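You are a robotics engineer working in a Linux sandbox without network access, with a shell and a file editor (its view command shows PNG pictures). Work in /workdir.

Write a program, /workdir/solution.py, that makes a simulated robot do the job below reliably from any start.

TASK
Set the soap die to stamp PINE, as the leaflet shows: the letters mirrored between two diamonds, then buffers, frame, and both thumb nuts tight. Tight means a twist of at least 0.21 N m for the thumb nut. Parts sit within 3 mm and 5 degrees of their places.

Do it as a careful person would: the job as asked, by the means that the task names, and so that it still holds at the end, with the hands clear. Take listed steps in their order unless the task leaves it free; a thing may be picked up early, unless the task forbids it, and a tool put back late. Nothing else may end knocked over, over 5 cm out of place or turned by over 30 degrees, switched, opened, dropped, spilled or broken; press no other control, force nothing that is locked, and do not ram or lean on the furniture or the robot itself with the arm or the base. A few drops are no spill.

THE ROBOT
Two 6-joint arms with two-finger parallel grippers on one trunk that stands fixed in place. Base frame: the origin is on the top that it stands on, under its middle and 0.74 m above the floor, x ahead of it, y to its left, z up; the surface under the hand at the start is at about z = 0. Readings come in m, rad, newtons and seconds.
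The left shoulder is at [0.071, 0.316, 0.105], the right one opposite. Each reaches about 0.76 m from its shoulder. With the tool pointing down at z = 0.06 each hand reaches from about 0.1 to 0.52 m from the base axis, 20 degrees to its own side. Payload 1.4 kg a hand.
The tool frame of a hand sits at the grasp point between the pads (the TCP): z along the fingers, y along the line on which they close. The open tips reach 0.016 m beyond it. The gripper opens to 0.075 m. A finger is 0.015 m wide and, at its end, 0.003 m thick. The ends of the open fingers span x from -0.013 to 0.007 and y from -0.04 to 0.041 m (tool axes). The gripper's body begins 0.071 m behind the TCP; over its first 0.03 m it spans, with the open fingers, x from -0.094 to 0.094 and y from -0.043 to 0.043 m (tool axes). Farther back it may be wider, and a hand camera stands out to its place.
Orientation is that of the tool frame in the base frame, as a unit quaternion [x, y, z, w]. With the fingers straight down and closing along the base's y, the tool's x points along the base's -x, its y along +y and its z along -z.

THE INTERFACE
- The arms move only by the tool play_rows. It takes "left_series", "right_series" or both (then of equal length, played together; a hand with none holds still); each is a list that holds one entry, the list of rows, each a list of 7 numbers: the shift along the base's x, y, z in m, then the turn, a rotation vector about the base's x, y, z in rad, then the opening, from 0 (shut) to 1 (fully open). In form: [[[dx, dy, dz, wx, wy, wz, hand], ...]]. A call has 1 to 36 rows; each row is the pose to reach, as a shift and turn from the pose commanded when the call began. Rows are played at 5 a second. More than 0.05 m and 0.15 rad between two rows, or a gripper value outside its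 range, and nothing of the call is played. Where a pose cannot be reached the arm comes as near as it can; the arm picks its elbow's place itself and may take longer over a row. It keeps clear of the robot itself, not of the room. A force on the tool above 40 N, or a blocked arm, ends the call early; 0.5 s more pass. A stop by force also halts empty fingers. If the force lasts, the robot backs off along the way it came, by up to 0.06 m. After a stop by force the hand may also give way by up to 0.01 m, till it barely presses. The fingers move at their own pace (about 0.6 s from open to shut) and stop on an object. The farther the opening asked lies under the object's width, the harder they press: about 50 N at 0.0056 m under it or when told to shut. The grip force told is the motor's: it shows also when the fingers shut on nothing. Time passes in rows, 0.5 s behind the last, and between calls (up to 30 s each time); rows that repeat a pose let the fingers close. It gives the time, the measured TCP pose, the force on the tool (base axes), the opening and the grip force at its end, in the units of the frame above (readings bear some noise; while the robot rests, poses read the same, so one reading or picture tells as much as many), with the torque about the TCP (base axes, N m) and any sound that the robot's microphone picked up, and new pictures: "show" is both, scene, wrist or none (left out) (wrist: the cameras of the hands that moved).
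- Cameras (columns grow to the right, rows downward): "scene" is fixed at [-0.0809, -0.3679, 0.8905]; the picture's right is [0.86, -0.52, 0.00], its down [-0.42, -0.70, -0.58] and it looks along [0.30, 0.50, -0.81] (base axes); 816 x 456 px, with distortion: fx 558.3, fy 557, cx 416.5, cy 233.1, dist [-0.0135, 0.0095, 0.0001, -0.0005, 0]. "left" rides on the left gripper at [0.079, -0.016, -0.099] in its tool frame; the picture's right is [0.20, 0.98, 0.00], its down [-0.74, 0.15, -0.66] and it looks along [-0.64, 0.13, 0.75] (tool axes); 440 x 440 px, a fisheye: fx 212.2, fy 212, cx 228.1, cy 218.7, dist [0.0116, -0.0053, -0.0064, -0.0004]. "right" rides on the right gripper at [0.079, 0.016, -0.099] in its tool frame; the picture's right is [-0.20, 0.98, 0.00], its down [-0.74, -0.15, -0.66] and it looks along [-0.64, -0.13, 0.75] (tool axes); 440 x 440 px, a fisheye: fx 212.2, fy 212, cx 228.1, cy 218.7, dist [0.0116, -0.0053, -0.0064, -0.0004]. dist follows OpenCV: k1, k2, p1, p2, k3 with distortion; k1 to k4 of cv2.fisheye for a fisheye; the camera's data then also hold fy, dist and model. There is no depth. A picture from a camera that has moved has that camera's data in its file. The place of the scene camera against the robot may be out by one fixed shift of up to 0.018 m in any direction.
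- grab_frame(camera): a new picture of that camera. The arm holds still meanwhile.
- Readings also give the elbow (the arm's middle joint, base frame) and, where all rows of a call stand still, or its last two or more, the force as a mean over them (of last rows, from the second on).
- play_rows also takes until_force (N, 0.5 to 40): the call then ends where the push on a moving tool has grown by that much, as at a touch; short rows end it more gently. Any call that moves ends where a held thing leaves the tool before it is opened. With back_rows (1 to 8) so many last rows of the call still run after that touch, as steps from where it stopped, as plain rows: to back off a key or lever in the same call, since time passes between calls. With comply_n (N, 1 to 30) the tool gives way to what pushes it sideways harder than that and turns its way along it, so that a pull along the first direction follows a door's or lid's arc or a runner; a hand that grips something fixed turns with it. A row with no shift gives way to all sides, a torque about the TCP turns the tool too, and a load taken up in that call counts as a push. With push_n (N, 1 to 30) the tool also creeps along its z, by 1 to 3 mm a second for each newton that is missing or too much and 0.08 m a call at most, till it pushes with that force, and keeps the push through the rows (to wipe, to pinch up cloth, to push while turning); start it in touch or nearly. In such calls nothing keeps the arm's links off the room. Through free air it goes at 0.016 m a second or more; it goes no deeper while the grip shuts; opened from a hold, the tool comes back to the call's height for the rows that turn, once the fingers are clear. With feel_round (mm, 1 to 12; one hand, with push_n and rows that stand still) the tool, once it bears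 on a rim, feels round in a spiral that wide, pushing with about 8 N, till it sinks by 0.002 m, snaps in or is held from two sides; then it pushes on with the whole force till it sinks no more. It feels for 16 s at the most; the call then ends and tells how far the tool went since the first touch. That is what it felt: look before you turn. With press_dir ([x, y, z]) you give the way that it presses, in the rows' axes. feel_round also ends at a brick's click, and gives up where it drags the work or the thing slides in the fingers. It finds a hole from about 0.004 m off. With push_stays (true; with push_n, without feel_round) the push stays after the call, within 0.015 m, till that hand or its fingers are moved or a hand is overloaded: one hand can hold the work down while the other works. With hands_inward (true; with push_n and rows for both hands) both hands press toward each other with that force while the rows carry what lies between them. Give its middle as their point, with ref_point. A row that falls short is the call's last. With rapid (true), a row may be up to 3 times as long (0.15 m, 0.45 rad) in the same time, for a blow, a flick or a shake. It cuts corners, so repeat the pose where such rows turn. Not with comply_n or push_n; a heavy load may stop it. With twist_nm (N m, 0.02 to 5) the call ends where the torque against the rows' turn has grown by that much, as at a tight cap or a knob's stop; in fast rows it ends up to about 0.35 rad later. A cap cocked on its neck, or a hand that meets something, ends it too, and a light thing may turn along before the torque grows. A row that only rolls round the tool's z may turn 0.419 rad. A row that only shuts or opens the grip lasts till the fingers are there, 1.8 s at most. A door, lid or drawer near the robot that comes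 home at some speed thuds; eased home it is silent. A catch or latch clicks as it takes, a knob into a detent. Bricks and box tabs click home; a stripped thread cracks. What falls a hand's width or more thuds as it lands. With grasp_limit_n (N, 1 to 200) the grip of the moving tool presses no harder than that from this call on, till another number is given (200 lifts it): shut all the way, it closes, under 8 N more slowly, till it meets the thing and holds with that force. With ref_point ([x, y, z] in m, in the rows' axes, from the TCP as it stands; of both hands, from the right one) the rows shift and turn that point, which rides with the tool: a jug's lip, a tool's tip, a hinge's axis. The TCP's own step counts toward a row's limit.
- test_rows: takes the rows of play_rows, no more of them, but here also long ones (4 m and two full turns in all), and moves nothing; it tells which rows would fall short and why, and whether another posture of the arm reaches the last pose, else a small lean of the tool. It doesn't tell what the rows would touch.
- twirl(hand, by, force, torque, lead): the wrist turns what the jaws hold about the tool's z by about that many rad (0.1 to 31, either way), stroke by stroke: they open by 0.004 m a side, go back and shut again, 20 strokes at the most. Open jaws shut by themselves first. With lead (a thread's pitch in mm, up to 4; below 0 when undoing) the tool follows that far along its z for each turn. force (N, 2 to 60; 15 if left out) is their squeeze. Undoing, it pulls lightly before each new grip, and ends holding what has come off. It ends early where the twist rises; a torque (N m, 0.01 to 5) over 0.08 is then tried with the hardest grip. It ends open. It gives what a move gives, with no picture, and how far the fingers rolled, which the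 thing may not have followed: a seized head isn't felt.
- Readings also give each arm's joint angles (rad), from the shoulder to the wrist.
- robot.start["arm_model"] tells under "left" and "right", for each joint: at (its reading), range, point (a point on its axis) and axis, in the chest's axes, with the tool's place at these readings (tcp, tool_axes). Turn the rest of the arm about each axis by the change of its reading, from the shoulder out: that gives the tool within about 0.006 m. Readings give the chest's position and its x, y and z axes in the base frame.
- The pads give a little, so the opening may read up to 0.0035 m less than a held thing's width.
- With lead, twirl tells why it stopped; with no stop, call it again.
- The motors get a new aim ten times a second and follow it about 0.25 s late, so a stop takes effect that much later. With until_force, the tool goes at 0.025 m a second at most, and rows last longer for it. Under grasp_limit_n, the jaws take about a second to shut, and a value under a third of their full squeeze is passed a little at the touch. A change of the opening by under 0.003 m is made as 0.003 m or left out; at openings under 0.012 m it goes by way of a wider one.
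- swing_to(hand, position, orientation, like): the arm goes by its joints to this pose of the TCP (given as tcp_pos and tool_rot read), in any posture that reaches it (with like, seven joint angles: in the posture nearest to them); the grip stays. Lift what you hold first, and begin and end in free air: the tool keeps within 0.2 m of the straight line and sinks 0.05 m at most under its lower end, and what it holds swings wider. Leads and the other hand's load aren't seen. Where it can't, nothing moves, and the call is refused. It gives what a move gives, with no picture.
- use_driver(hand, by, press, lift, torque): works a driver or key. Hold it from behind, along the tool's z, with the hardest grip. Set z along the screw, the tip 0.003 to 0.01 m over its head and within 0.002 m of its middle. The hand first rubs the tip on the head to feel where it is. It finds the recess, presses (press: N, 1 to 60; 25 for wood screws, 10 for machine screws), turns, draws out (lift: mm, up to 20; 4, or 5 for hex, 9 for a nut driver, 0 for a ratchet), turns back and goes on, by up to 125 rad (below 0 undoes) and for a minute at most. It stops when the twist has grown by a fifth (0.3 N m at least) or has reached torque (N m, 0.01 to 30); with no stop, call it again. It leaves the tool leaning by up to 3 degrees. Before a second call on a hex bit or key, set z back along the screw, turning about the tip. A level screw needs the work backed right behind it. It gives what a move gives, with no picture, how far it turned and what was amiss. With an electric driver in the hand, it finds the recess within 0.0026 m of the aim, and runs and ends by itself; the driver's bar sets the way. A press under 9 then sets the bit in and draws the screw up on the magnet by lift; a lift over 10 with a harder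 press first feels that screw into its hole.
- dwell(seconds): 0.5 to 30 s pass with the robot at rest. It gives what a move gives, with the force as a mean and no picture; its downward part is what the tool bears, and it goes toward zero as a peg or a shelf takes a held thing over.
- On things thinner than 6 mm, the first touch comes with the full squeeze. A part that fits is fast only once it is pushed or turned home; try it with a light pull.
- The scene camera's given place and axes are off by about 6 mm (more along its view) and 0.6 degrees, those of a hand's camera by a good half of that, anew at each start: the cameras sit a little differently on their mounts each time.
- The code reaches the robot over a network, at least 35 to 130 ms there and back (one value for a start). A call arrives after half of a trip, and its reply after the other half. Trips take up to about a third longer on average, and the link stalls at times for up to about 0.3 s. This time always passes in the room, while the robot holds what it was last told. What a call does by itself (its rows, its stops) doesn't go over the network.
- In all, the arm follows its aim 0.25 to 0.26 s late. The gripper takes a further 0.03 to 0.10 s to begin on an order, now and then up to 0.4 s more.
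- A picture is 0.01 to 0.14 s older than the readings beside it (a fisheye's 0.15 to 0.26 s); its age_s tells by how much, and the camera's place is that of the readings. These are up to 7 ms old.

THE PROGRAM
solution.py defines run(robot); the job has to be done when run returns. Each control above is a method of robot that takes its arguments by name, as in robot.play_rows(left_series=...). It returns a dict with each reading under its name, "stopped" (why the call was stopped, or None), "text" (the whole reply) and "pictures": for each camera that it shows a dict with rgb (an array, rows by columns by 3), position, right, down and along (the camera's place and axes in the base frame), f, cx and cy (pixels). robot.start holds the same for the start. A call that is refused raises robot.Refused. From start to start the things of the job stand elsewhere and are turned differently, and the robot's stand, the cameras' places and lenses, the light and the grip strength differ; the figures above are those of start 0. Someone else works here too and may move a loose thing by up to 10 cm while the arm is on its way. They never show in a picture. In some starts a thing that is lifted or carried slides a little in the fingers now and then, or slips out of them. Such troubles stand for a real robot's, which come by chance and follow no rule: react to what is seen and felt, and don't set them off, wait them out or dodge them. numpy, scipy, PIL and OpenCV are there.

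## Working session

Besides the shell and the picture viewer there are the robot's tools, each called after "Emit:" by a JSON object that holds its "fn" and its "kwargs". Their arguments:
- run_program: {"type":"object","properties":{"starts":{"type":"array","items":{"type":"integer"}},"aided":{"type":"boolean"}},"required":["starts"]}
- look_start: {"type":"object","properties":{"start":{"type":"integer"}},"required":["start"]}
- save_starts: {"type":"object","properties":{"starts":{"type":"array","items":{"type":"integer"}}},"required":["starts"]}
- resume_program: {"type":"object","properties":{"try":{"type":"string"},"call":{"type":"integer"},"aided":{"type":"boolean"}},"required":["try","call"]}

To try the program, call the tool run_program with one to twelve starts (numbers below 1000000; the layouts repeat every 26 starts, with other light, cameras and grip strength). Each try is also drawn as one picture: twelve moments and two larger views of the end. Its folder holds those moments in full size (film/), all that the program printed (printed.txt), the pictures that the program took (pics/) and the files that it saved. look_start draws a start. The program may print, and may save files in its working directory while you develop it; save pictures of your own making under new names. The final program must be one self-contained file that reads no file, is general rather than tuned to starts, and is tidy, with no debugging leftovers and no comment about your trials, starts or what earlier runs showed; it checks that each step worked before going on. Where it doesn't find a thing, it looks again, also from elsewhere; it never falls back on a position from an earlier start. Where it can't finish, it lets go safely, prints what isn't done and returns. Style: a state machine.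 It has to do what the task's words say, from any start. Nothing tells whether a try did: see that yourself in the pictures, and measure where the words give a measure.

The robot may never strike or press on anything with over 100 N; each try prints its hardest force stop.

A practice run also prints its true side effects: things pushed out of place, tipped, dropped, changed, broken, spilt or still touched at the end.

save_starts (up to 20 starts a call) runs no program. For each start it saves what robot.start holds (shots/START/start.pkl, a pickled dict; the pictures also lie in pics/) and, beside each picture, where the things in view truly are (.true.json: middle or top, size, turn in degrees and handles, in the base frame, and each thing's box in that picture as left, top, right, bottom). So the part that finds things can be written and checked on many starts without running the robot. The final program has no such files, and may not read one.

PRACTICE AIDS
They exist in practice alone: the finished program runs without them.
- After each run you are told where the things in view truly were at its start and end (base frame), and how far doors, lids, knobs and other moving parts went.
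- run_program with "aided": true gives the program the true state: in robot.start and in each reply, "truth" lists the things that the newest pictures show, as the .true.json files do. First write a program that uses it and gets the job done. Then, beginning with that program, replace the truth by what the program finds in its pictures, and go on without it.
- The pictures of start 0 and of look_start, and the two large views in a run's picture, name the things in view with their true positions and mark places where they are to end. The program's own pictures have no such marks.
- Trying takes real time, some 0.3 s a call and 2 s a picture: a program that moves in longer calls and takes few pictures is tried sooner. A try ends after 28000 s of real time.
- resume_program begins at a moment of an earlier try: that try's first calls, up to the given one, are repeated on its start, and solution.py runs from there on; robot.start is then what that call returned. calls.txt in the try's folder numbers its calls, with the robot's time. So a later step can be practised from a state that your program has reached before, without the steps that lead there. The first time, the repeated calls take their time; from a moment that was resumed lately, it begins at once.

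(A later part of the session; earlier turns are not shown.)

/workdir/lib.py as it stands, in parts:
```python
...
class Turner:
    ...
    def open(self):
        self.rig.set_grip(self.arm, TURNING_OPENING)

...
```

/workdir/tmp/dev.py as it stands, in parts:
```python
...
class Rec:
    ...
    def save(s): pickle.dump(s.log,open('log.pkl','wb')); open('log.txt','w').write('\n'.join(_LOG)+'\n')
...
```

Emit:
{"fn": "run_program", "kwargs": {"starts": [140,141,142,143,144,145,146,147,148,149,150,151]}}

```text
start 140: the program ran to its end; ended at 1392 s after 964 calls; force stops 0; side effects: none; picture: runs/038_start140/film.png
truly, at the start (base frame, m): letter n type block middle [0.25, 0.449, 0.019], turned -64.0 degrees; diamond type block middle [0.272, 0.398, 0.019], turned -69.0 degrees; letter p type block middle [0.294, 0.346, 0.019], turned 111.0 degrees; letter e type block middle [0.329, 0.422, 0.019], turned -71.0 degrees; letter i type block middle [0.351, 0.371, 0.019], turned -66.0 degrees; diamond type block middle [0.408, 0.395, 0.019], turned -63.0 degrees; die frame middle [0.416, -0.043, 0.017], turned -95.0 degrees; rubber buffer middle [0.298, -0.054, 0.014], turned -126.0 degrees; rubber buffer middle [0.266, -0.125, 0.014], turned -177.0 degrees; thumb nut middle [0.219, -0.18, 0.016], turned -164.0 degrees; thumb nut middle [0.402, -0.24, 0.008], turned -97.0 degrees; letter h type block middle [0.386, 0.447, 0.019], turned -70.0 degrees; type tray middle [0.329, 0.422, 0.006], turned -67.0 degrees; letter l type block middle [0.307, 0.474, 0.019], turned -65.0 degrees; letter t type block middle [0.364, 0.498, 0.019], turned 114.0 degrees; peg board middle [0.248, -0.122, 0.008], turned -126.0 degrees
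truly, at the end (base frame, m): letter n type block middle [0.32, 0.163, 0.026], turned -90.0 degrees; diamond type block middle [0.32, 0.215, 0.026], turned -90.0 degrees; letter p type block middle [0.32, 0.111, 0.026], turned -90.0 degrees; letter e type block middle [0.32, 0.189, 0.026], turned -90.0 degrees; letter i type block middle [0.32, 0.137, 0.026], turned -90.0 degrees; diamond type block middle [0.32, 0.085, 0.026], turned -90.0 degrees; die frame middle [0.321, 0.151, 0.035], turned -90.0 degrees; thumb nut middle [0.32, 0.25, 0.046], turned -92.0 degrees; thumb nut middle [0.32, 0.05, 0.046], turned -10.0 degrees; letter l type block middle [0.307, 0.474, 0.019], turned -65.0 degrees; type tray middle [0.329, 0.422, 0.006], turned -67.0 degrees; letter h type block middle [0.386, 0.447, 0.019], turned -70.0 degrees; letter t type block middle [0.364, 0.498, 0.019], turned 114.0 degrees; peg board middle [0.248, -0.122, 0.008], turned -126.0 degrees; frame rest middle [0.415, -0.043, 0.007], turned -95.0 degrees; herb soap bar middle [0.65, -0.37, 0.018], turned -82.0 degrees
left thumb nut: stopped in row 9 (right hand): the held thing left the tool; the commanded pose is now the measured one
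The die is set; the thumb nuts are tightened with 0.37 and 0.34 N m.

start 141: the program ran to its end; ended at 1380 s after 929 calls; force stops 0; side effects: none; picture: runs/038_start141/film.png
truly, at the start (base frame, m): letter n type block middle [0.175, 0.611, 0.019], turned -64.0 degrees; diamond type block middle [0.196, 0.559, 0.019], turned -69.0 degrees; letter p type block middle [0.218, 0.508, 0.019], turned 111.0 degrees; letter e type block middle [0.254, 0.583, 0.019], turned -71.0 degrees; letter i type block middle [0.275, 0.532, 0.019], turned -66.0 degrees; diamond type block middle [0.332, 0.555, 0.019], turned -63.0 degrees; die frame middle [0.376, -0.108, 0.017], turned -94.0 degrees; rubber buffer middle [0.264, 0.047, 0.014], turned -91.0 degrees; rubber buffer middle [0.244, -0.01, 0.014], turned -148.0 degrees; thumb nut middle [0.263, -0.065, 0.016], turned -91.0 degrees; thumb nut middle [0.245, -0.127, 0.016], turned -53.0 degrees; soap die leaflet middle [0.615, 0.258, 0.133], turned -75.0 degrees; frame rest middle [0.376, -0.108, 0.007], turned -94.0 degrees; herb soap bar middle [0.65, -0.27, 0.018], turned -82.0 degrees; peg board middle [0.263, -0.037, 0.008], turned -91.0 degrees; herb soap bar middle [0.69, -0.17, 0.018], turned -95.0 degrees
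truly, at the end (base frame, m): letter n type block middle [0.32, 0.263, 0.026], turned -90.0 degrees; diamond type block middle [0.32, 0.185, 0.026], turned -91.0 degrees; letter p type block middle [0.32, 0.211, 0.026], turned -90.0 degrees; letter e type block middle [0.32, 0.289, 0.026], turned -90.0 degrees; letter i type block middle [0.32, 0.237, 0.026], turned -90.0 degrees; diamond type block middle [0.32, 0.315, 0.026], turned -90.0 degrees; die frame middle [0.32, 0.25, 0.035], turned -90.0 degrees; thumb nut middle [0.32, 0.35, 0.046], turned 35.0 degrees; thumb nut middle [0.32, 0.15, 0.046], turned -93.0 degrees; type tray middle [0.254, 0.583, 0.006], turned -67.0 degrees; letter h type block middle [0.311, 0.607, 0.019], turned -70.0 degrees; letter l type block middle [0.232, 0.635, 0.019], turned -65.0 degrees; letter t type block middle [0.289, 0.659, 0.019], turned 114.0 degrees; frame rest middle [0.375, -0.108, 0.007], turned -94.0 degrees; peg board middle [0.263, -0.037, 0.008], turned -91.0 degrees; soap die leaflet middle [0.615, 0.258, 0.133], turned -75.0 degrees
frame: the fingers do not get round the part
The die is set; the thumb nuts are tightened with 0.44 and 0.35 N m.

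start 142: the program ran to its end; ended at 1479 s after 973 calls; force stops 0; side effects: none; picture: runs/038_start142/film.png
truly, at the start (base frame, m): letter n type block middle [0.289, 0.524, 0.019], turned -109.0 degrees; diamond type block middle [0.268, 0.472, 0.019], turned -114.0 degrees; letter p type block middle [0.248, 0.42, 0.019], turned 66.0 degrees; letter e type block middle [0.326, 0.449, 0.019], turned -116.0 degrees; letter i type block middle [0.305, 0.397, 0.019], turned -111.0 degrees; diamond type block middle [0.363, 0.375, 0.019], turned -108.0 degrees; die frame middle [0.403, -0.204, 0.017], turned -104.0 degrees; rubber buffer middle [0.115, 0.024, 0.014], turned -66.0 degrees; rubber buffer middle [0.137, -0.027, 0.014], turned -66.0 degrees; thumb nut middle [0.16, -0.079, 0.016], turned -66.0 degrees; thumb nut middle [0.182, -0.13, 0.016], turned -66.0 degrees; frame rest middle [0.403, -0.204, 0.007], turned -104.0 degrees; letter l type block middle [0.346, 0.502, 0.019], turned -110.0 degrees; type tray middle [0.326, 0.449, 0.006], turned -112.0 degrees; letter t type block middle [0.404, 0.479, 0.019], turned 69.0 degrees; letter h type block middle [0.384, 0.427, 0.019], turned -115.0 degrees
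truly, at the end (base frame, m): letter n type block middle [0.32, 0.163, 0.026], turned -90.0 degrees; diamond type block middle [0.32, 0.085, 0.026], turned -90.0 degrees; letter p type block middle [0.32, 0.111, 0.026], turned -90.0 degrees; letter e type block middle [0.32, 0.189, 0.026], turned -90.0 degrees; letter i type block middle [0.32, 0.137, 0.026], turned -90.0 degrees; diamond type block middle [0.32, 0.215, 0.026], turned -90.0 degrees; die frame middle [0.32, 0.149, 0.035], turned -90.0 degrees; thumb nut middle [0.32, 0.25, 0.046], turned -60.0 degrees; thumb nut middle [0.32, 0.05, 0.046], turned -60.0 degrees; type tray middle [0.326, 0.449, 0.006], turned -112.0 degrees; letter h type block middle [0.384, 0.427, 0.019], turned -115.0 degrees; letter l type block middle [0.346, 0.502, 0.019], turned -110.0 degrees; letter t type block middle [0.404, 0.479, 0.019], turned 69.0 degrees; frame rest middle [0.403, -0.204, 0.007], turned -103.0 degrees; peg board middle [0.148, -0.053, 0.008], turned -67.0 degrees; soap die leaflet middle [0.607, 0.192, 0.133], turned -99.0 degrees
diamond in pocket 6: the part is not where it was
left buffer: left hand out of reach, approached as far as the arm can
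left buffer: left hand out of reach, approached as far as the arm can
left buffer: left hand out of reach, approached as far as the arm can
left buffer: left hand out of reach, approached as far as the arm can
The die is set; the thumb nuts are tightened with 0.40 and 0.36 N m.

start 143: the program ran to its end; ended at 1317 s after 869 calls; force stops 0; side effects: none; picture: runs/038_start143/film.png
truly, at the start (base frame, m): letter n type block middle [0.157, 0.58, 0.019], turned -86.0 degrees; diamond type block middle [0.159, 0.524, 0.019], turned -91.0 degrees; letter p type block middle [0.16, 0.468, 0.019], turned 89.0 degrees; letter e type block middle [0.221, 0.525, 0.019], turned -93.0 degrees; letter i type block middle [0.222, 0.469, 0.019], turned -88.0 degrees; diamond type block middle [0.284, 0.471, 0.019], turned -85.0 degrees; die frame middle [0.501, 0.013, 0.017], turned -58.0 degrees; rubber buffer middle [0.231, 0.103, 0.014], turned -89.0 degrees; rubber buffer middle [0.232, 0.047, 0.014], turned -89.0 degrees; thumb nut middle [0.232, -0.009, 0.016], turned -89.0 degrees; thumb nut middle [0.215, -0.069, 0.016], turned -17.0 degrees; soap die leaflet middle [0.585, 0.372, 0.133], turned -96.0 degrees; letter h type block middle [0.283, 0.527, 0.019], turned -92.0 degrees; herb soap bar middle [0.65, -0.27, 0.018], turned -82.0 degrees; type tray middle [0.221, 0.525, 0.006], turned -89.0 degrees; frame rest middle [0.501, 0.013, 0.007], turned -58.0 degrees
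truly, at the end (base frame, m): letter n type block middle [0.32, 0.263, 0.026], turned -90.0 degrees; diamond type block middle [0.32, 0.185, 0.026], turned -91.0 degrees; letter p type block middle [0.32, 0.211, 0.026], turned -90.0 degrees; letter e type block middle [0.32, 0.289, 0.026], turned -90.0 degrees; letter i type block middle [0.32, 0.237, 0.026], turned -90.0 degrees; diamond type block middle [0.32, 0.315, 0.026], turned -90.0 degrees; die frame middle [0.32, 0.251, 0.035], turned -90.0 degrees; thumb nut middle [0.32, 0.35, 0.046], turned 39.0 degrees; letter h type block middle [0.283, 0.527, 0.019], turned -92.0 degrees; type tray middle [0.221, 0.525, 0.006], turned -89.0 degrees; letter l type block middle [0.219, 0.581, 0.019], turned -87.0 degrees; letter t type block middle [0.281, 0.583, 0.019], turned 92.0 degrees; soap die leaflet middle [0.585, 0.372, 0.133], turned -96.0 degrees; peg board middle [0.232, 0.018, 0.008], turned -89.0 degrees; herb soap bar middle [0.65, -0.27, 0.018], turned -82.0 degrees
The die is set; the thumb nuts are tightened with 0.33 and 0.34 N m.

start 144: the program ran to its end; ended at 1384 s after 949 calls; force stops 0; side effects: none; picture: runs/038_start144/film.png
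truly, at the start (base frame, m): letter n type block middle [0.119, 0.074, 0.019], turned -25.0 degrees; diamond type block middle [0.168, 0.047, 0.019], turned -30.0 degrees; letter p type block middle [0.218, 0.021, 0.019], turned 150.0 degrees; letter e type block middle [0.198, 0.102, 0.019], turned -32.0 degrees; letter i type block middle [0.247, 0.076, 0.019], turned -27.0 degrees; diamond type block middle [0.276, 0.13, 0.019], turned -24.0 degrees; die frame middle [0.636, -0.33, 0.017], turned -51.0 degrees; rubber buffer middle [0.37, -0.349, 0.014], turned 46.0 degrees; rubber buffer middle [0.421, -0.354, 0.014], turned -58.0 degrees; thumb nut middle [0.491, -0.382, 0.016], turned -12.0 degrees; thumb nut middle [0.546, -0.393, 0.016], turned -12.0 degrees; peg board middle [0.463, -0.376, 0.008], turned -12.0 degrees; letter h type block middle [0.227, 0.157, 0.019], turned -31.0 degrees; letter t type block middle [0.177, 0.183, 0.019], turned 153.0 degrees; frame rest middle [0.636, -0.33, 0.007], turned -51.0 degrees; tall cup middle [0.226, 0.509, 0.048], turned -45.0 degrees
truly, at the end (base frame, m): letter n type block middle [0.359, -0.118, 0.026], turned -45.0 degrees; diamond type block middle [0.322, -0.081, 0.026], turned -45.0 degrees; letter p type block middle [0.395, -0.154, 0.026], turned -45.0 degrees; letter e type block middle [0.341, -0.1, 0.026], turned -45.0 degrees; letter i type block middle [0.377, -0.137, 0.026], turned -44.0 degrees; diamond type block middle [0.414, -0.173, 0.026], turned -45.0 degrees; die frame middle [0.367, -0.127, 0.035], turned -45.0 degrees; rubber buffer middle [0.297, -0.057, 0.026], turned 152.0 degrees; rubber buffer middle [0.439, -0.197, 0.026], turned -75.0 degrees; thumb nut middle [0.297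, -0.057, 0.046], turned 51.0 degrees; thumb nut middle [0.438, -0.198, 0.046], turned 5.0 degrees; tall cup middle [0.226, 0.509, 0.048], turned -45.0 degrees; letter t type block middle [0.177, 0.183, 0.019], turned 153.0 degrees; peg board middle [0.462, -0.376, 0.008], turned -12.0 degrees; letter h type block middle [0.227, 0.157, 0.019], turned -31.0 degrees; letter l type block middle [0.148, 0.128, 0.019], turned -26.0 degrees
The die is set; the thumb nuts are tightened with 0.34 and 0.34 N m.

start 145: the program ran to its end; ended at 1373 s after 905 calls; force stops 0; side effects: none; picture: runs/038_start145/film.png
truly, at the start (base frame, m): letter n type block middle [0.235, 0.458, 0.019], turned -62.0 degrees; diamond type block middle [0.258, 0.407, 0.019], turned -67.0 degrees; letter p type block middle [0.282, 0.357, 0.019], turned 113.0 degrees; letter e type block middle [0.315, 0.433, 0.019], turned -69.0 degrees; letter i type block middle [0.338, 0.382, 0.019], turned -64.0 degrees; diamond type block middle [0.395, 0.408, 0.019], turned -61.0 degrees; die frame middle [0.405, -0.055, 0.017], turned -98.0 degrees; rubber buffer middle [0.131, 0.001, 0.014], turned -115.0 degrees; rubber buffer middle [0.135, -0.064, 0.014], turned -71.0 degrees; thumb nut middle [0.154, -0.117, 0.016], turned -71.0 degrees; thumb nut middle [0.196, -0.178, 0.016], turned 22.0 degrees; letter l type block middle [0.291, 0.484, 0.019], turned -63.0 degrees; letter t type block middle [0.348, 0.51, 0.019], turned 116.0 degrees; type tray middle [0.315, 0.433, 0.006], turned -65.0 degrees; letter h type block middle [0.371, 0.459, 0.019], turned -68.0 degrees; frame rest middle [0.405, -0.055, 0.007], turned -98.0 degrees
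truly, at the end (base frame, m): letter n type block middle [0.32, 0.163, 0.026], turned -90.0 degrees; diamond type block middle [0.32, 0.215, 0.026], turned -90.0 degrees; letter p type block middle [0.32, 0.111, 0.026], turned -90.0 degrees; letter e type block middle [0.32, 0.189, 0.026], turned -90.0 degrees; letter i type block middle [0.32, 0.137, 0.026], turned -90.0 degrees; diamond type block middle [0.32, 0.085, 0.026], turned -90.0 degrees; die frame middle [0.32, 0.149, 0.035], turned -90.0 degrees; thumb nut middle [0.32, 0.25, 0.046], turned -54.0 degrees; thumb nut middle [0.32, 0.05, 0.046], turned 88.0 degrees; letter l type block middle [0.291, 0.484, 0.019], turned -63.0 degrees; type tray middle [0.315, 0.433, 0.006], turned -65.0 degrees; letter h type block middle [0.371, 0.459, 0.019], turned -68.0 degrees; letter t type block middle [0.348, 0.51, 0.019], turned 116.0 degrees; peg board middle [0.145, -0.09, 0.008], turned -71.0 degrees; frame rest middle [0.406, -0.055, 0.007], turned -98.0 degrees; herb soap bar middle [0.65, -0.37, 0.018], turned -82.0 degrees
The die is set; the thumb nuts are tightened with 0.40 and 0.37 N m.

start 146: the program ran to its end; ended at 1340 s after 879 calls; force stops 0; side effects: none; picture: runs/038_start146/film.png
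truly, at the start (base frame, m): letter n type block middle [0.181, 0.085, 0.019], turned -52.0 degrees; diamond type block middle [0.213, 0.039, 0.019], turned -57.0 degrees; letter p type block middle [0.246, -0.007, 0.019], turned 123.0 degrees; letter e type block middle [0.264, 0.075, 0.019], turned -59.0 degrees; letter i type block middle [0.296, 0.029, 0.019], turned -54.0 degrees; diamond type block middle [0.347, 0.065, 0.019], turned -51.0 degrees; die frame middle [0.4, -0.574, 0.017], turned -93.0 degrees; rubber buffer middle [0.25, -0.444, 0.014], turned -113.0 degrees; rubber buffer middle [0.228, -0.496, 0.014], turned -113.0 degrees; thumb nut middle [0.207, -0.548, 0.016], turned -113.0 degrees; thumb nut middle [0.185, -0.599, 0.016], turned -113.0 degrees; soap die leaflet middle [0.582, -0.383, 0.133], turned -88.0 degrees; letter t type block middle [0.282, 0.156, 0.019], turned 126.0 degrees; letter h type block middle [0.314, 0.11, 0.019], turned -58.0 degrees; letter l type block middle [0.232, 0.12, 0.019], turned -53.0 degrees; tall cup middle [0.67, 0.3, 0.048], turned -90.0 degrees
truly, at the end (base frame, m): letter n type block middle [0.32, -0.237, 0.026], turned -90.0 degrees; diamond type block middle [0.32, -0.185, 0.026], turned -91.0 degrees; letter p type block middle [0.32, -0.289, 0.026], turned -90.0 degrees; letter e type block middle [0.32, -0.211, 0.026], turned -90.0 degrees; letter i type block middle [0.32, -0.263, 0.026], turned -90.0 degrees; diamond type block middle [0.32, -0.315, 0.026], turned -90.0 degrees; die frame middle [0.32, -0.25, 0.035], turned -90.0 degrees; thumb nut middle [0.32, -0.15, 0.046], turned 15.0 degrees; thumb nut middle [0.32, -0.35, 0.046], turned -105.0 degrees; peg board middle [0.217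, -0.521, 0.008], turned -112.0 degrees; frame rest middle [0.401, -0.574, 0.007], turned -93.0 degrees; letter t type block middle [0.282, 0.156, 0.019], turned 126.0 degrees; letter l type block middle [0.232, 0.12, 0.019], turned -53.0 degrees; letter h type block middle [0.314, 0.11, 0.019], turned -58.0 degrees; soap die leaflet middle [0.582, -0.383, 0.133], turned -88.0 degrees; type tray middle [0.264, 0.075, 0.006], turned -55.0 degrees
The die is set; the thumb nuts are tightened with 0.37 and 0.38 N m.

start 147: the program ran to its end; ended at 1276 s after 886 calls; force stops 0; side effects: none; picture: runs/038_start147/film.png
truly, at the start (base frame, m): letter n type block middle [0.144, 0.056, 0.019], turned -54.0 degrees; diamond type block middle [0.175, 0.009, 0.019], turned -59.0 degrees; letter p type block middle [0.206, -0.038, 0.019], turned 121.0 degrees; letter e type block middle [0.227, 0.043, 0.019], turned -61.0 degrees; letter i type block middle [0.258, -0.003, 0.019], turned -56.0 degrees; diamond type block middle [0.309, 0.031, 0.019], turned -53.0 degrees; die frame middle [0.369, -0.579, 0.017], turned -92.0 degrees; rubber buffer middle [0.278, -0.53, 0.014], turned -110.0 degrees; rubber buffer middle [0.259, -0.582, 0.014], turned -110.0 degrees; thumb nut middle [0.239, -0.635, 0.016], turned -110.0 degrees; thumb nut middle [0.221, -0.709, 0.016], turned -120.0 degrees; soap die leaflet middle [0.567, -0.294, 0.133], turned -102.0 degrees; letter t type block middle [0.248, 0.124, 0.019], turned 124.0 degrees; letter h type block middle [0.279, 0.078, 0.019], turned -60.0 degrees; tall cup middle [0.67, 0.3, 0.048], turned -90.0 degrees; letter l type block middle [0.196, 0.09, 0.019], turned -55.0 degrees
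truly, at the end (base frame, m): letter n type block middle [0.32, -0.237, 0.026], turned -90.0 degrees; diamond type block middle [0.32, -0.315, 0.026], turned -90.0 degrees; letter p type block middle [0.32, -0.289, 0.026], turned -90.0 degrees; letter e type block middle [0.32, -0.211, 0.026], turned -90.0 degrees; letter i type block middle [0.32, -0.263, 0.026], turned -90.0 degrees; diamond type block middle [0.32, -0.185, 0.026], turned -91.0 degrees; die frame middle [0.32, -0.25, 0.035], turned -90.0 degrees; rubber buffer middle [0.32, -0.149, 0.026], turned -23.0 degrees; thumb nut middle [0.32, -0.15, 0.046], turned 30.0 degrees; thumb nut middle [0.32, -0.35, 0.046], turned -130.0 degrees; peg board middle [0.249, -0.607, 0.008], turned -110.0 degrees; frame rest middle [0.369, -0.579, 0.007], turned -92.0 degrees; letter t type block middle [0.248, 0.124, 0.019], turned 124.0 degrees; letter l type block middle [0.196, 0.09, 0.019], turned -55.0 degrees; soap die leaflet middle [0.567, -0.294, 0.133], turned -102.0 degrees; letter h type block middle [0.279, 0.078, 0.019], turned -60.0 degrees
The die is set; the thumb nuts are tightened with 0.36 and 0.40 N m.

start 148: the program ran to its end; ended at 1681 s after 1079 calls; force stops 0; side effects: none; picture: runs/038_start148/film.png
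truly, at the start (base frame, m): letter n type block middle [0.321, 0.22, 0.019], turned -85.0 degrees; diamond type block middle [0.323, 0.164, 0.019], turned -90.0 degrees; letter p type block middle [0.324, 0.108, 0.019], turned 90.0 degrees; letter e type block middle [0.385, 0.166, 0.019], turned -92.0 degrees; letter i type block middle [0.386, 0.11, 0.019], turned -87.0 degrees; diamond type block middle [0.448, 0.111, 0.019], turned -84.0 degrees; die frame middle [0.307, -0.511, 0.017], turned -81.0 degrees; rubber buffer middle [0.162, -0.376, 0.014], turned -10.0 degrees; rubber buffer middle [0.167, -0.457, 0.014], turned -75.0 degrees; thumb nut middle [0.181, -0.511, 0.016], turned -75.0 degrees; thumb nut middle [0.208, -0.595, 0.012], turned 90.0 degrees; letter l type block middle [0.383, 0.221, 0.019], turned -86.0 degrees; letter t type block middle [0.445, 0.223, 0.019], turned 93.0 degrees; letter h type block middle [0.446, 0.167, 0.019], turned -91.0 degrees; type tray middle [0.385, 0.166, 0.006], turned -88.0 degrees; frame rest middle [0.307, -0.511, 0.007], turned -81.0 degrees
truly, at the end (base frame, m): letter n type block middle [0.32, -0.137, 0.026], turned 90.0 degrees; diamond type block middle [0.32, -0.215, 0.026], turned -90.0 degrees; letter p type block middle [0.32, -0.189, 0.026], turned -91.0 degrees; letter e type block middle [0.32, -0.111, 0.026], turned -90.0 degrees; letter i type block middle [0.32, -0.163, 0.026], turned -90.0 degrees; diamond type block middle [0.32, -0.085, 0.026], turned -90.0 degrees; die frame middle [0.321, -0.149, 0.035], turned -90.0 degrees; thumb nut middle [0.32, -0.05, 0.046], turned 50.0 degrees; thumb nut middle [0.32, -0.25, 0.046], turned -125.0 degrees; peg board middle [0.173, -0.483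, 0.008], turned -76.0 degrees; frame rest middle [0.306, -0.511, 0.007], turned -81.0 degrees; letter l type block middle [0.383, 0.221, 0.019], turned -86.0 degrees; letter t type block middle [0.445, 0.223, 0.019], turned 93.0 degrees; type tray middle [0.385, 0.166, 0.006], turned -88.0 degrees; letter h type block middle [0.446, 0.167, 0.019], turned -91.0 degrees; tall cup middle [0.67, 0.4, 0.048], turned -90.0 degrees
N in pocket 3: stopped in row 8 (right hand): the held thing left the tool; the commanded pose is now the measured one
N in pocket 3: right hand out of reach, approached as far as the arm can
The die is set; the thumb nuts are tightened with 0.35 and 0.34 N m.

start 149: the program ran to its end; ended at 1553 s after 1060 calls; force stops 0; side effects: none; picture: runs/038_start149/film.png
truly, at the start (base frame, m): letter n type block middle [0.253, 0.598, 0.019], turned -58.0 degrees; diamond type block middle [0.28, 0.55, 0.019], turned -63.0 degrees; letter p type block middle [0.308, 0.501, 0.019], turned 117.0 degrees; letter e type block middle [0.334, 0.58, 0.019], turned -65.0 degrees; letter i type block middle [0.362, 0.531, 0.019], turned -60.0 degrees; diamond type block middle [0.416, 0.561, 0.019], turned -57.0 degrees; die frame middle [0.377, -0.039, 0.017], turned -96.0 degrees; rubber buffer middle [0.246, -0.001, 0.014], turned -112.0 degrees; rubber buffer middle [0.225, -0.053, 0.014], turned -112.0 degrees; thumb nut middle [0.204, -0.105, 0.016], turned -112.0 degrees; thumb nut middle [0.153, -0.184, 0.01], turned -14.0 degrees; letter l type block middle [0.307, 0.629, 0.019], turned -59.0 degrees; type tray middle [0.334, 0.58, 0.006], turned -61.0 degrees; letter t type block middle [0.361, 0.659, 0.019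], turned 120.0 degrees; letter h type block middle [0.388, 0.61, 0.019], turned -64.0 degrees; herb soap bar middle [0.65, -0.27, 0.018], turned -82.0 degrees
truly, at the end (base frame, m): letter n type block middle [0.32, 0.263, 0.026], turned -90.0 degrees; diamond type block middle [0.32, 0.315, 0.026], turned -90.0 degrees; letter p type block middle [0.32, 0.211, 0.026], turned -90.0 degrees; letter e type block middle [0.32, 0.289, 0.026], turned -90.0 degrees; letter i type block middle [0.32, 0.237, 0.026], turned -90.0 degrees; diamond type block middle [0.32, 0.185, 0.026], turned -90.0 degrees; die frame middle [0.32, 0.251, 0.035], turned -90.0 degrees; thumb nut middle [0.32, 0.35, 0.046], turned 58.0 degrees; thumb nut middle [0.32, 0.15, 0.046], turned -26.0 degrees; type tray middle [0.334, 0.58, 0.006], turned -61.0 degrees; letter l type block middle [0.307, 0.629, 0.019], turned -59.0 degrees; letter t type block middle [0.361, 0.659, 0.019], turned 120.0 degrees; peg board middle [0.214, -0.079, 0.008], turned -112.0 degrees; frame rest middle [0.377, -0.039, 0.007], turned -96.0 degrees; soap die leaflet middle [0.602, 0.179, 0.133], turned -105.0 degrees; herb soap bar middle [0.65, -0.27, 0.018], turned -82.0 degrees
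right buffer: the part is not to be seen
left thumb nut: left hand out of reach, approached as far as the arm can
The die is set; the thumb nuts are tightened with 0.39 and 0.34 N m.

start 150: the program ran to its end; ended at 1372 s after 952 calls; force stops 0; side effects: none; picture: runs/038_start150/film.png
truly, at the start (base frame, m): letter n type block middle [0.188, 0.096, 0.019], turned -81.0 degrees; diamond type block middle [0.194, 0.04, 0.019], turned -86.0 degrees; letter p type block middle [0.2, -0.016, 0.019], turned 94.0 degrees; letter e type block middle [0.256, 0.047, 0.019], turned -88.0 degrees; letter i type block middle [0.262, -0.009, 0.019], turned -83.0 degrees; diamond type block middle [0.323, -0.002, 0.019], turned -80.0 degrees; die frame middle [0.338, -0.559, 0.017], turned -77.0 degrees; rubber buffer middle [0.151, -0.485, 0.014], turned -73.0 degrees; rubber buffer middle [0.168, -0.539, 0.014], turned -73.0 degrees; thumb nut middle [0.184, -0.592, 0.016], turned -73.0 degrees; thumb nut middle [0.205, -0.678, 0.012], turned -149.0 degrees; soap die leaflet middle [0.589, -0.318, 0.133], turned -89.0 degrees; letter t type block middle [0.311, 0.109, 0.019], turned 97.0 degrees; letter l type block middle [0.249, 0.103, 0.019], turned -82.0 degrees; letter h type block middle [0.317, 0.054, 0.019], turned -87.0 degrees; tall cup middle [0.67, 0.3, 0.048], turned -90.0 degrees
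truly, at the end (base frame, m): letter n type block middle [0.32, -0.237, 0.026], turned -90.0 degrees; diamond type block middle [0.32, -0.315, 0.026], turned -90.0 degrees; letter p type block middle [0.32, -0.289, 0.026], turned -90.0 degrees; letter e type block middle [0.32, -0.211, 0.026], turned -90.0 degrees; letter i type block middle [0.32, -0.263, 0.026], turned -90.0 degrees; diamond type block middle [0.32, -0.185, 0.026], turned -90.0 degrees; die frame middle [0.32, -0.25, 0.035], turned -90.0 degrees; thumb nut middle [0.32, -0.15, 0.046], turned 68.0 degrees; thumb nut middle [0.32, -0.35, 0.046], turned -131.0 degrees; peg board middle [0.176, -0.565, 0.008], turned -73.0 degrees; frame rest middle [0.338, -0.559, 0.007], turned -77.0 degrees; letter l type block middle [0.249, 0.103, 0.019], turned -82.0 degrees; letter t type block middle [0.311, 0.109, 0.019], turned 97.0 degrees; soap die leaflet middle [0.589, -0.318, 0.133], turned -89.0 degrees; letter h type block middle [0.317, 0.054, 0.019], turned -87.0 degrees; type tray middle [0.256, 0.047, 0.006], turned -84.0 degrees
left thumb nut: stopped in row 15 (right hand): the held thing left the tool; the commanded pose is now the measured one
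right thumb nut: the part is not where it was
The die is set; the thumb nuts are tightened with 0.39 and 0.38 N m.

start 151: the program ran to its end; ended at 1914 s after 1212 calls; force stops 0; side effects: none; picture: runs/038_start151/film.png
truly, at the start (base frame, m): letter n type block middle [0.15, 0.011, 0.019], turned -58.0 degrees; diamond type block middle [0.178, -0.038, 0.019], turned -63.0 degrees; letter p type block middle [0.206, -0.086, 0.019], turned 117.0 degrees; letter e type block middle [0.232, -0.007, 0.019], turned -65.0 degrees; letter i type block middle [0.26, -0.056, 0.019], turned -60.0 degrees; diamond type block middle [0.313, -0.025, 0.019], turned -57.0 degrees; die frame middle [0.326, -0.551, 0.017], turned -113.0 degrees; rubber buffer middle [0.106, -0.524, 0.014], turned -104.0 degrees; rubber buffer middle [0.112, -0.565, 0.014], turned -136.0 degrees; thumb nut middle [0.08, -0.633, 0.016], turned -104.0 degrees; thumb nut middle [0.067, -0.687, 0.016], turned -104.0 degrees; soap die leaflet middle [0.579, -0.429, 0.133], turned -94.0 degrees; tall cup middle [0.62, 0.25, 0.048], turned -90.0 degrees; letter t type block middle [0.258, 0.072, 0.019], turned 120.0 degrees; frame rest middle [0.326, -0.551, 0.007], turned -113.0 degrees; letter h type block middle [0.286, 0.023, 0.019], turned -64.0 degrees
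truly, at the end (base frame, m): letter n type block middle [0.27, -0.287, 0.026], turned -91.0 degrees; diamond type block middle [0.27, -0.365, 0.026], turned -90.0 degrees; letter p type block middle [0.27, -0.339, 0.026], turned -90.0 degrees; letter e type block middle [0.27, -0.261, 0.026], turned -90.0 degrees; letter i type block middle [0.27, -0.313, 0.026], turned -90.0 degrees; diamond type block middle [0.27, -0.235, 0.026], turned 90.0 degrees; die frame middle [0.27, -0.299, 0.035], turned -90.0 degrees; thumb nut middle [0.27, -0.2, 0.046], turned 38.0 degrees; thumb nut middle [0.27, -0.4, 0.046], turned -71.0 degrees; frame rest middle [0.324, -0.551, 0.007], turned -113.0 degrees; peg board middle [0.085, -0.605, 0.008], turned -103.0 degrees; soap die leaflet middle [0.579, -0.429, 0.133], turned -94.0 degrees; letter t type block middle [0.258, 0.072, 0.019], turned 120.0 degrees; letter l type block middle [0.204, 0.042, 0.019], turned -59.0 degrees; letter h type block middle [0.286, 0.023, 0.019], turned -64.0 degrees; tall cup middle [0.62, 0.25, 0.048], turned -90.0 degrees
diamond in pocket 1: stopped in row 7 (right hand): the held thing left the tool; the commanded pose is now the measured one
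diamond in pocket 1: the fingers do not get round the part
diamond in pocket 1: the fingers do not get round the part
diamond in pocket 1: the fingers do not get round the part
The die is set; the thumb nuts are tightened with 0.38 and 0.38 N m.
```

```bash
cd /workdir && cmp solution.py tmp/solution_038.py && echo same
cat tmp/ends.py; cat sheet.py; ls runs/038_start143 runs/038_start143/film; ls runs/038_start143/pics | tail -8
```

```text
same
import sys,glob
from PIL import Image, ImageChops
import numpy as np
run=sys.argv[1]
ds=sorted(glob.glob(f'runs/{run}_start*'))
ims=[]
for d in ds:
    f=sorted(glob.glob(d+'/film/*.png'))
    a,b=Image.open(f[0]).convert('RGB'),Image.open(f[-1]).convert('RGB')
    ims.append(Image.blend(a,b,0.6).resize((544,304)))
W=3
S=Image.new('RGB',(544*W,304*((len(ims)+W-1)//W)))
for i,im in enumerate(ims): S.paste(im,(544*(i%W),304*(i//W)))
S.save('tmp/s.png'); print(ds,a.size)
import sys
from PIL import Image, ImageDraw
def sheet(files,out,cols=3,scale=1.0,crop=None):
    ims=[Image.open(f).convert('RGB') if isinstance(f,str) else Image.fromarray(f) for f in files]
    if crop: ims=[i.crop(crop) for i in ims]
    ims=[i.resize((int(i.width*scale),int(i.height*scale)),Image.LANCZOS) for i in ims]
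    w=max(i.width for i in ims);h=max(i.height for i in ims)
    W=Image.new('RGB',(w*cols,h*((len(ims)+cols-1)//cols)))
    for j,i in enumerate(ims):
        W.paste(i,((j%cols)*w,(j//cols)*h))
        ImageDraw.Draw(W).text(((j%cols)*w+3,(j//cols)*h+3),files[j].split('/')[-1] if isinstance(files[j],str) else str(j),fill=(0,255,0))
    W.save(out)
if __name__=='__main__':
    sheet(sys.argv[3:],'tmp/s.png',int(sys.argv[1]),float(sys.argv[2]))
runs/038_start143:
calls.txt
film
film.png
pics
printed.txt
solution.py

runs/038_start143/film:
00_0s.png
01_42s.png
02_85s.png
03_136s.png
04_205s.png
05_293s.png
06_458s.png
07_636s.png
08_827s.png
09_974s.png
10_1146s.png
11_1317s.png
693_left.json
693_left.png
893_left.json
893_left.png
895_left.json
895_left.png
925_left.json
925_left.png
```

View /workdir/runs/038_start143/film.png

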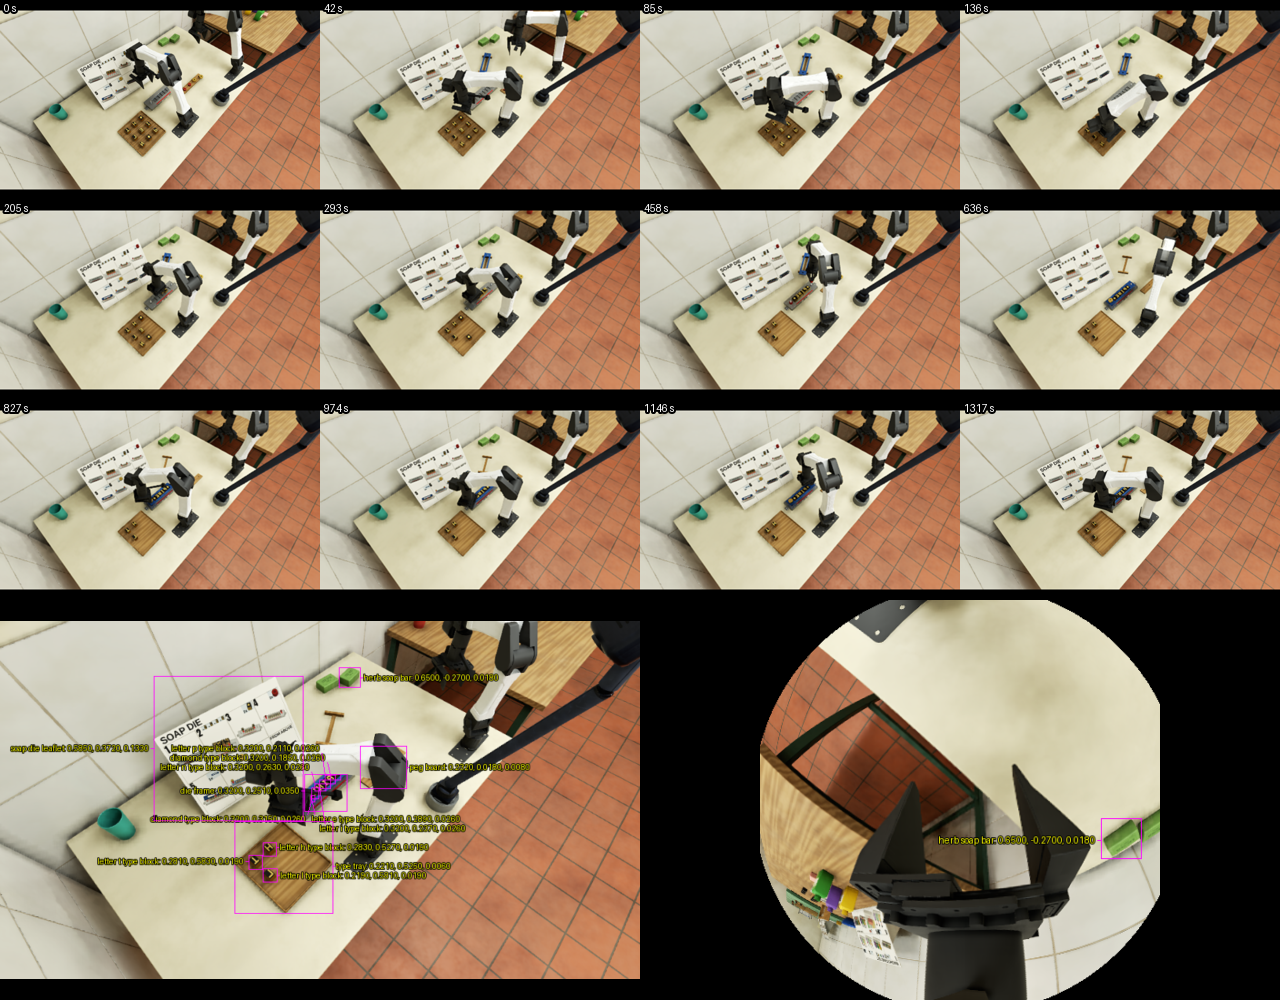

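```bash
cd /workdir && cat > tmp/last.py <<'E'
import sys,glob,re
from PIL import Image, ImageDraw
ds=[f'runs/038_start{s}' for s in sys.argv[1:]]
S=Image.new('RGB',(520*3,400*len(ds)))
for i,d in enumerate(ds):
    f=sorted(glob.glob(d+'/pics/*.png'),key=lambda p:int(re.findall(r'/(\d+)_',p)[-1]))[-3:]
    for k,p in enumerate(f):
        im=Image.open(p).convert('RGB').crop((40,20,400,297)).resize((520,400),Image.LANCZOS)
        ImageDraw.Draw(im).text((4,4),d[-3:]+' '+p.split('/')[-1],fill=(0,255,0)); S.paste(im,(520*k,400*i))
S.save('tmp/s.png')
E
python3 tmp/last.py 143 148 151 140 && echo ok; tail -12 runs/038_start143/calls.txt | cut -c1-150
```

```text
ok
858 1302.2 s play_rows
859 1303.2 s play_rows
860 1304.2 s play_rows
861 1305.2 s play_rows
862 1306.9 s play_rows
863 1307.9 s play_rows
864 1309.0 s play_rows
865 1310.0 s play_rows
866 1311.6 s play_rows
867 1313.4 s play_rows
868 1313.6 s grab_frame
869 1317.4 s play_rows
```

View /workdir/tmp/s.png

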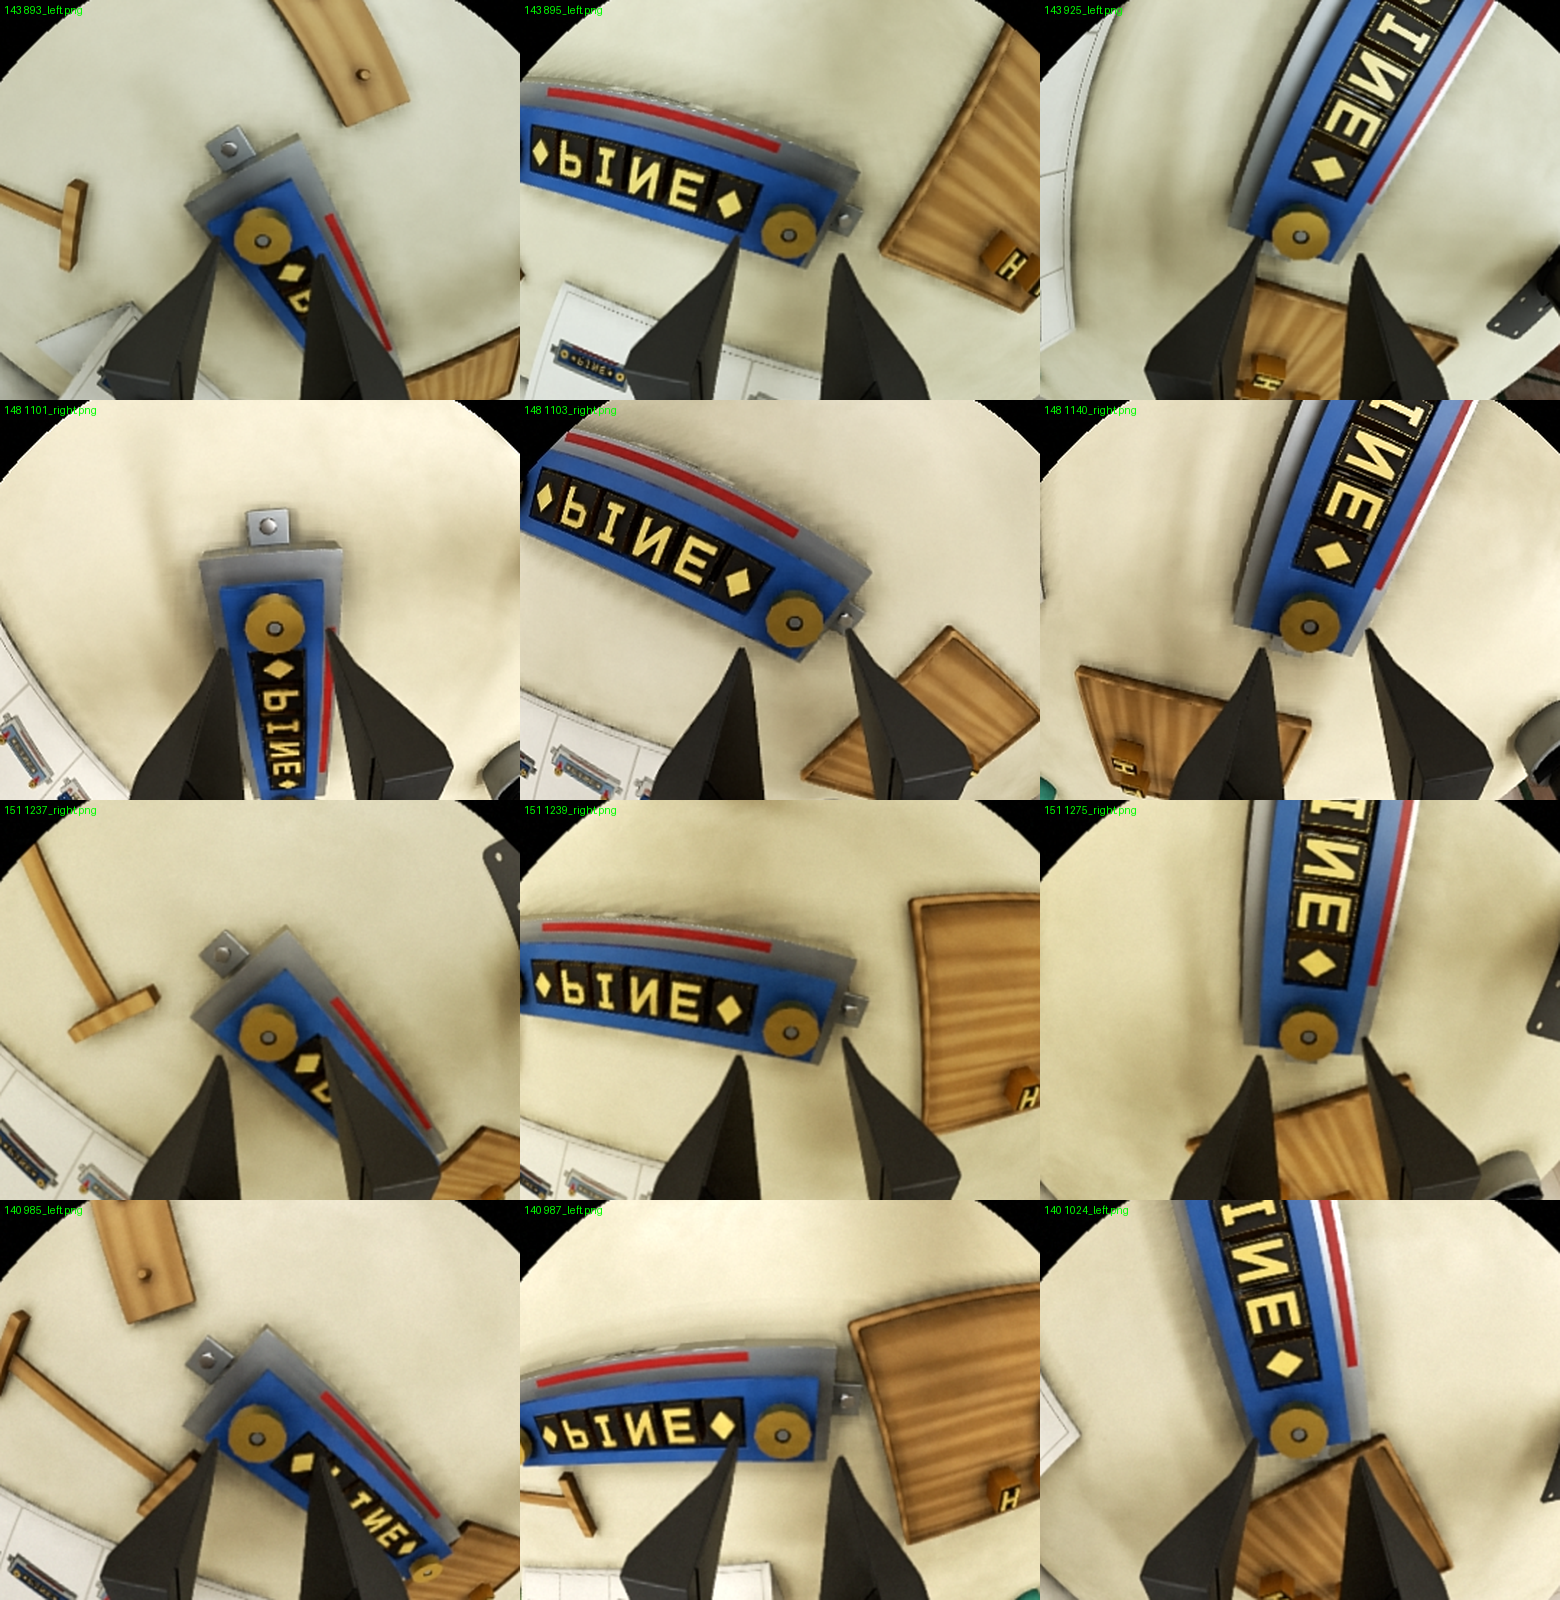

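```bash
cd /workdir && cat > tmp/last2.py <<'E'
import sys,glob,re
from PIL import Image, ImageDraw
ds=[f'runs/038_start{s}' for s in sys.argv[1:]]
S=Image.new('RGB',(400*4,308*(len(ds)//2)))
for i,d in enumerate(ds):
    f=sorted(glob.glob(d+'/pics/*.png'),key=lambda p:int(re.findall(r'/(\d+)_',p)[-1]))[-3:-1]
    for k,p in enumerate(f):
        im=Image.open(p).convert('RGB').crop((40,20,400,297)).resize((400,308),Image.LANCZOS)
        ImageDraw.Draw(im).text((4,4),d[-3:]+' '+p.split('/')[-1],fill=(0,255,0)); S.paste(im,(400*(k+2*(i%2)),308*(i//2)))
S.save('tmp/last.png')
E
python3 tmp/last2.py 141 142 144 145 146 147 149 150 && python3 tmp/ends.py 038 >/dev/null && echo ok
```

```text
ok
```

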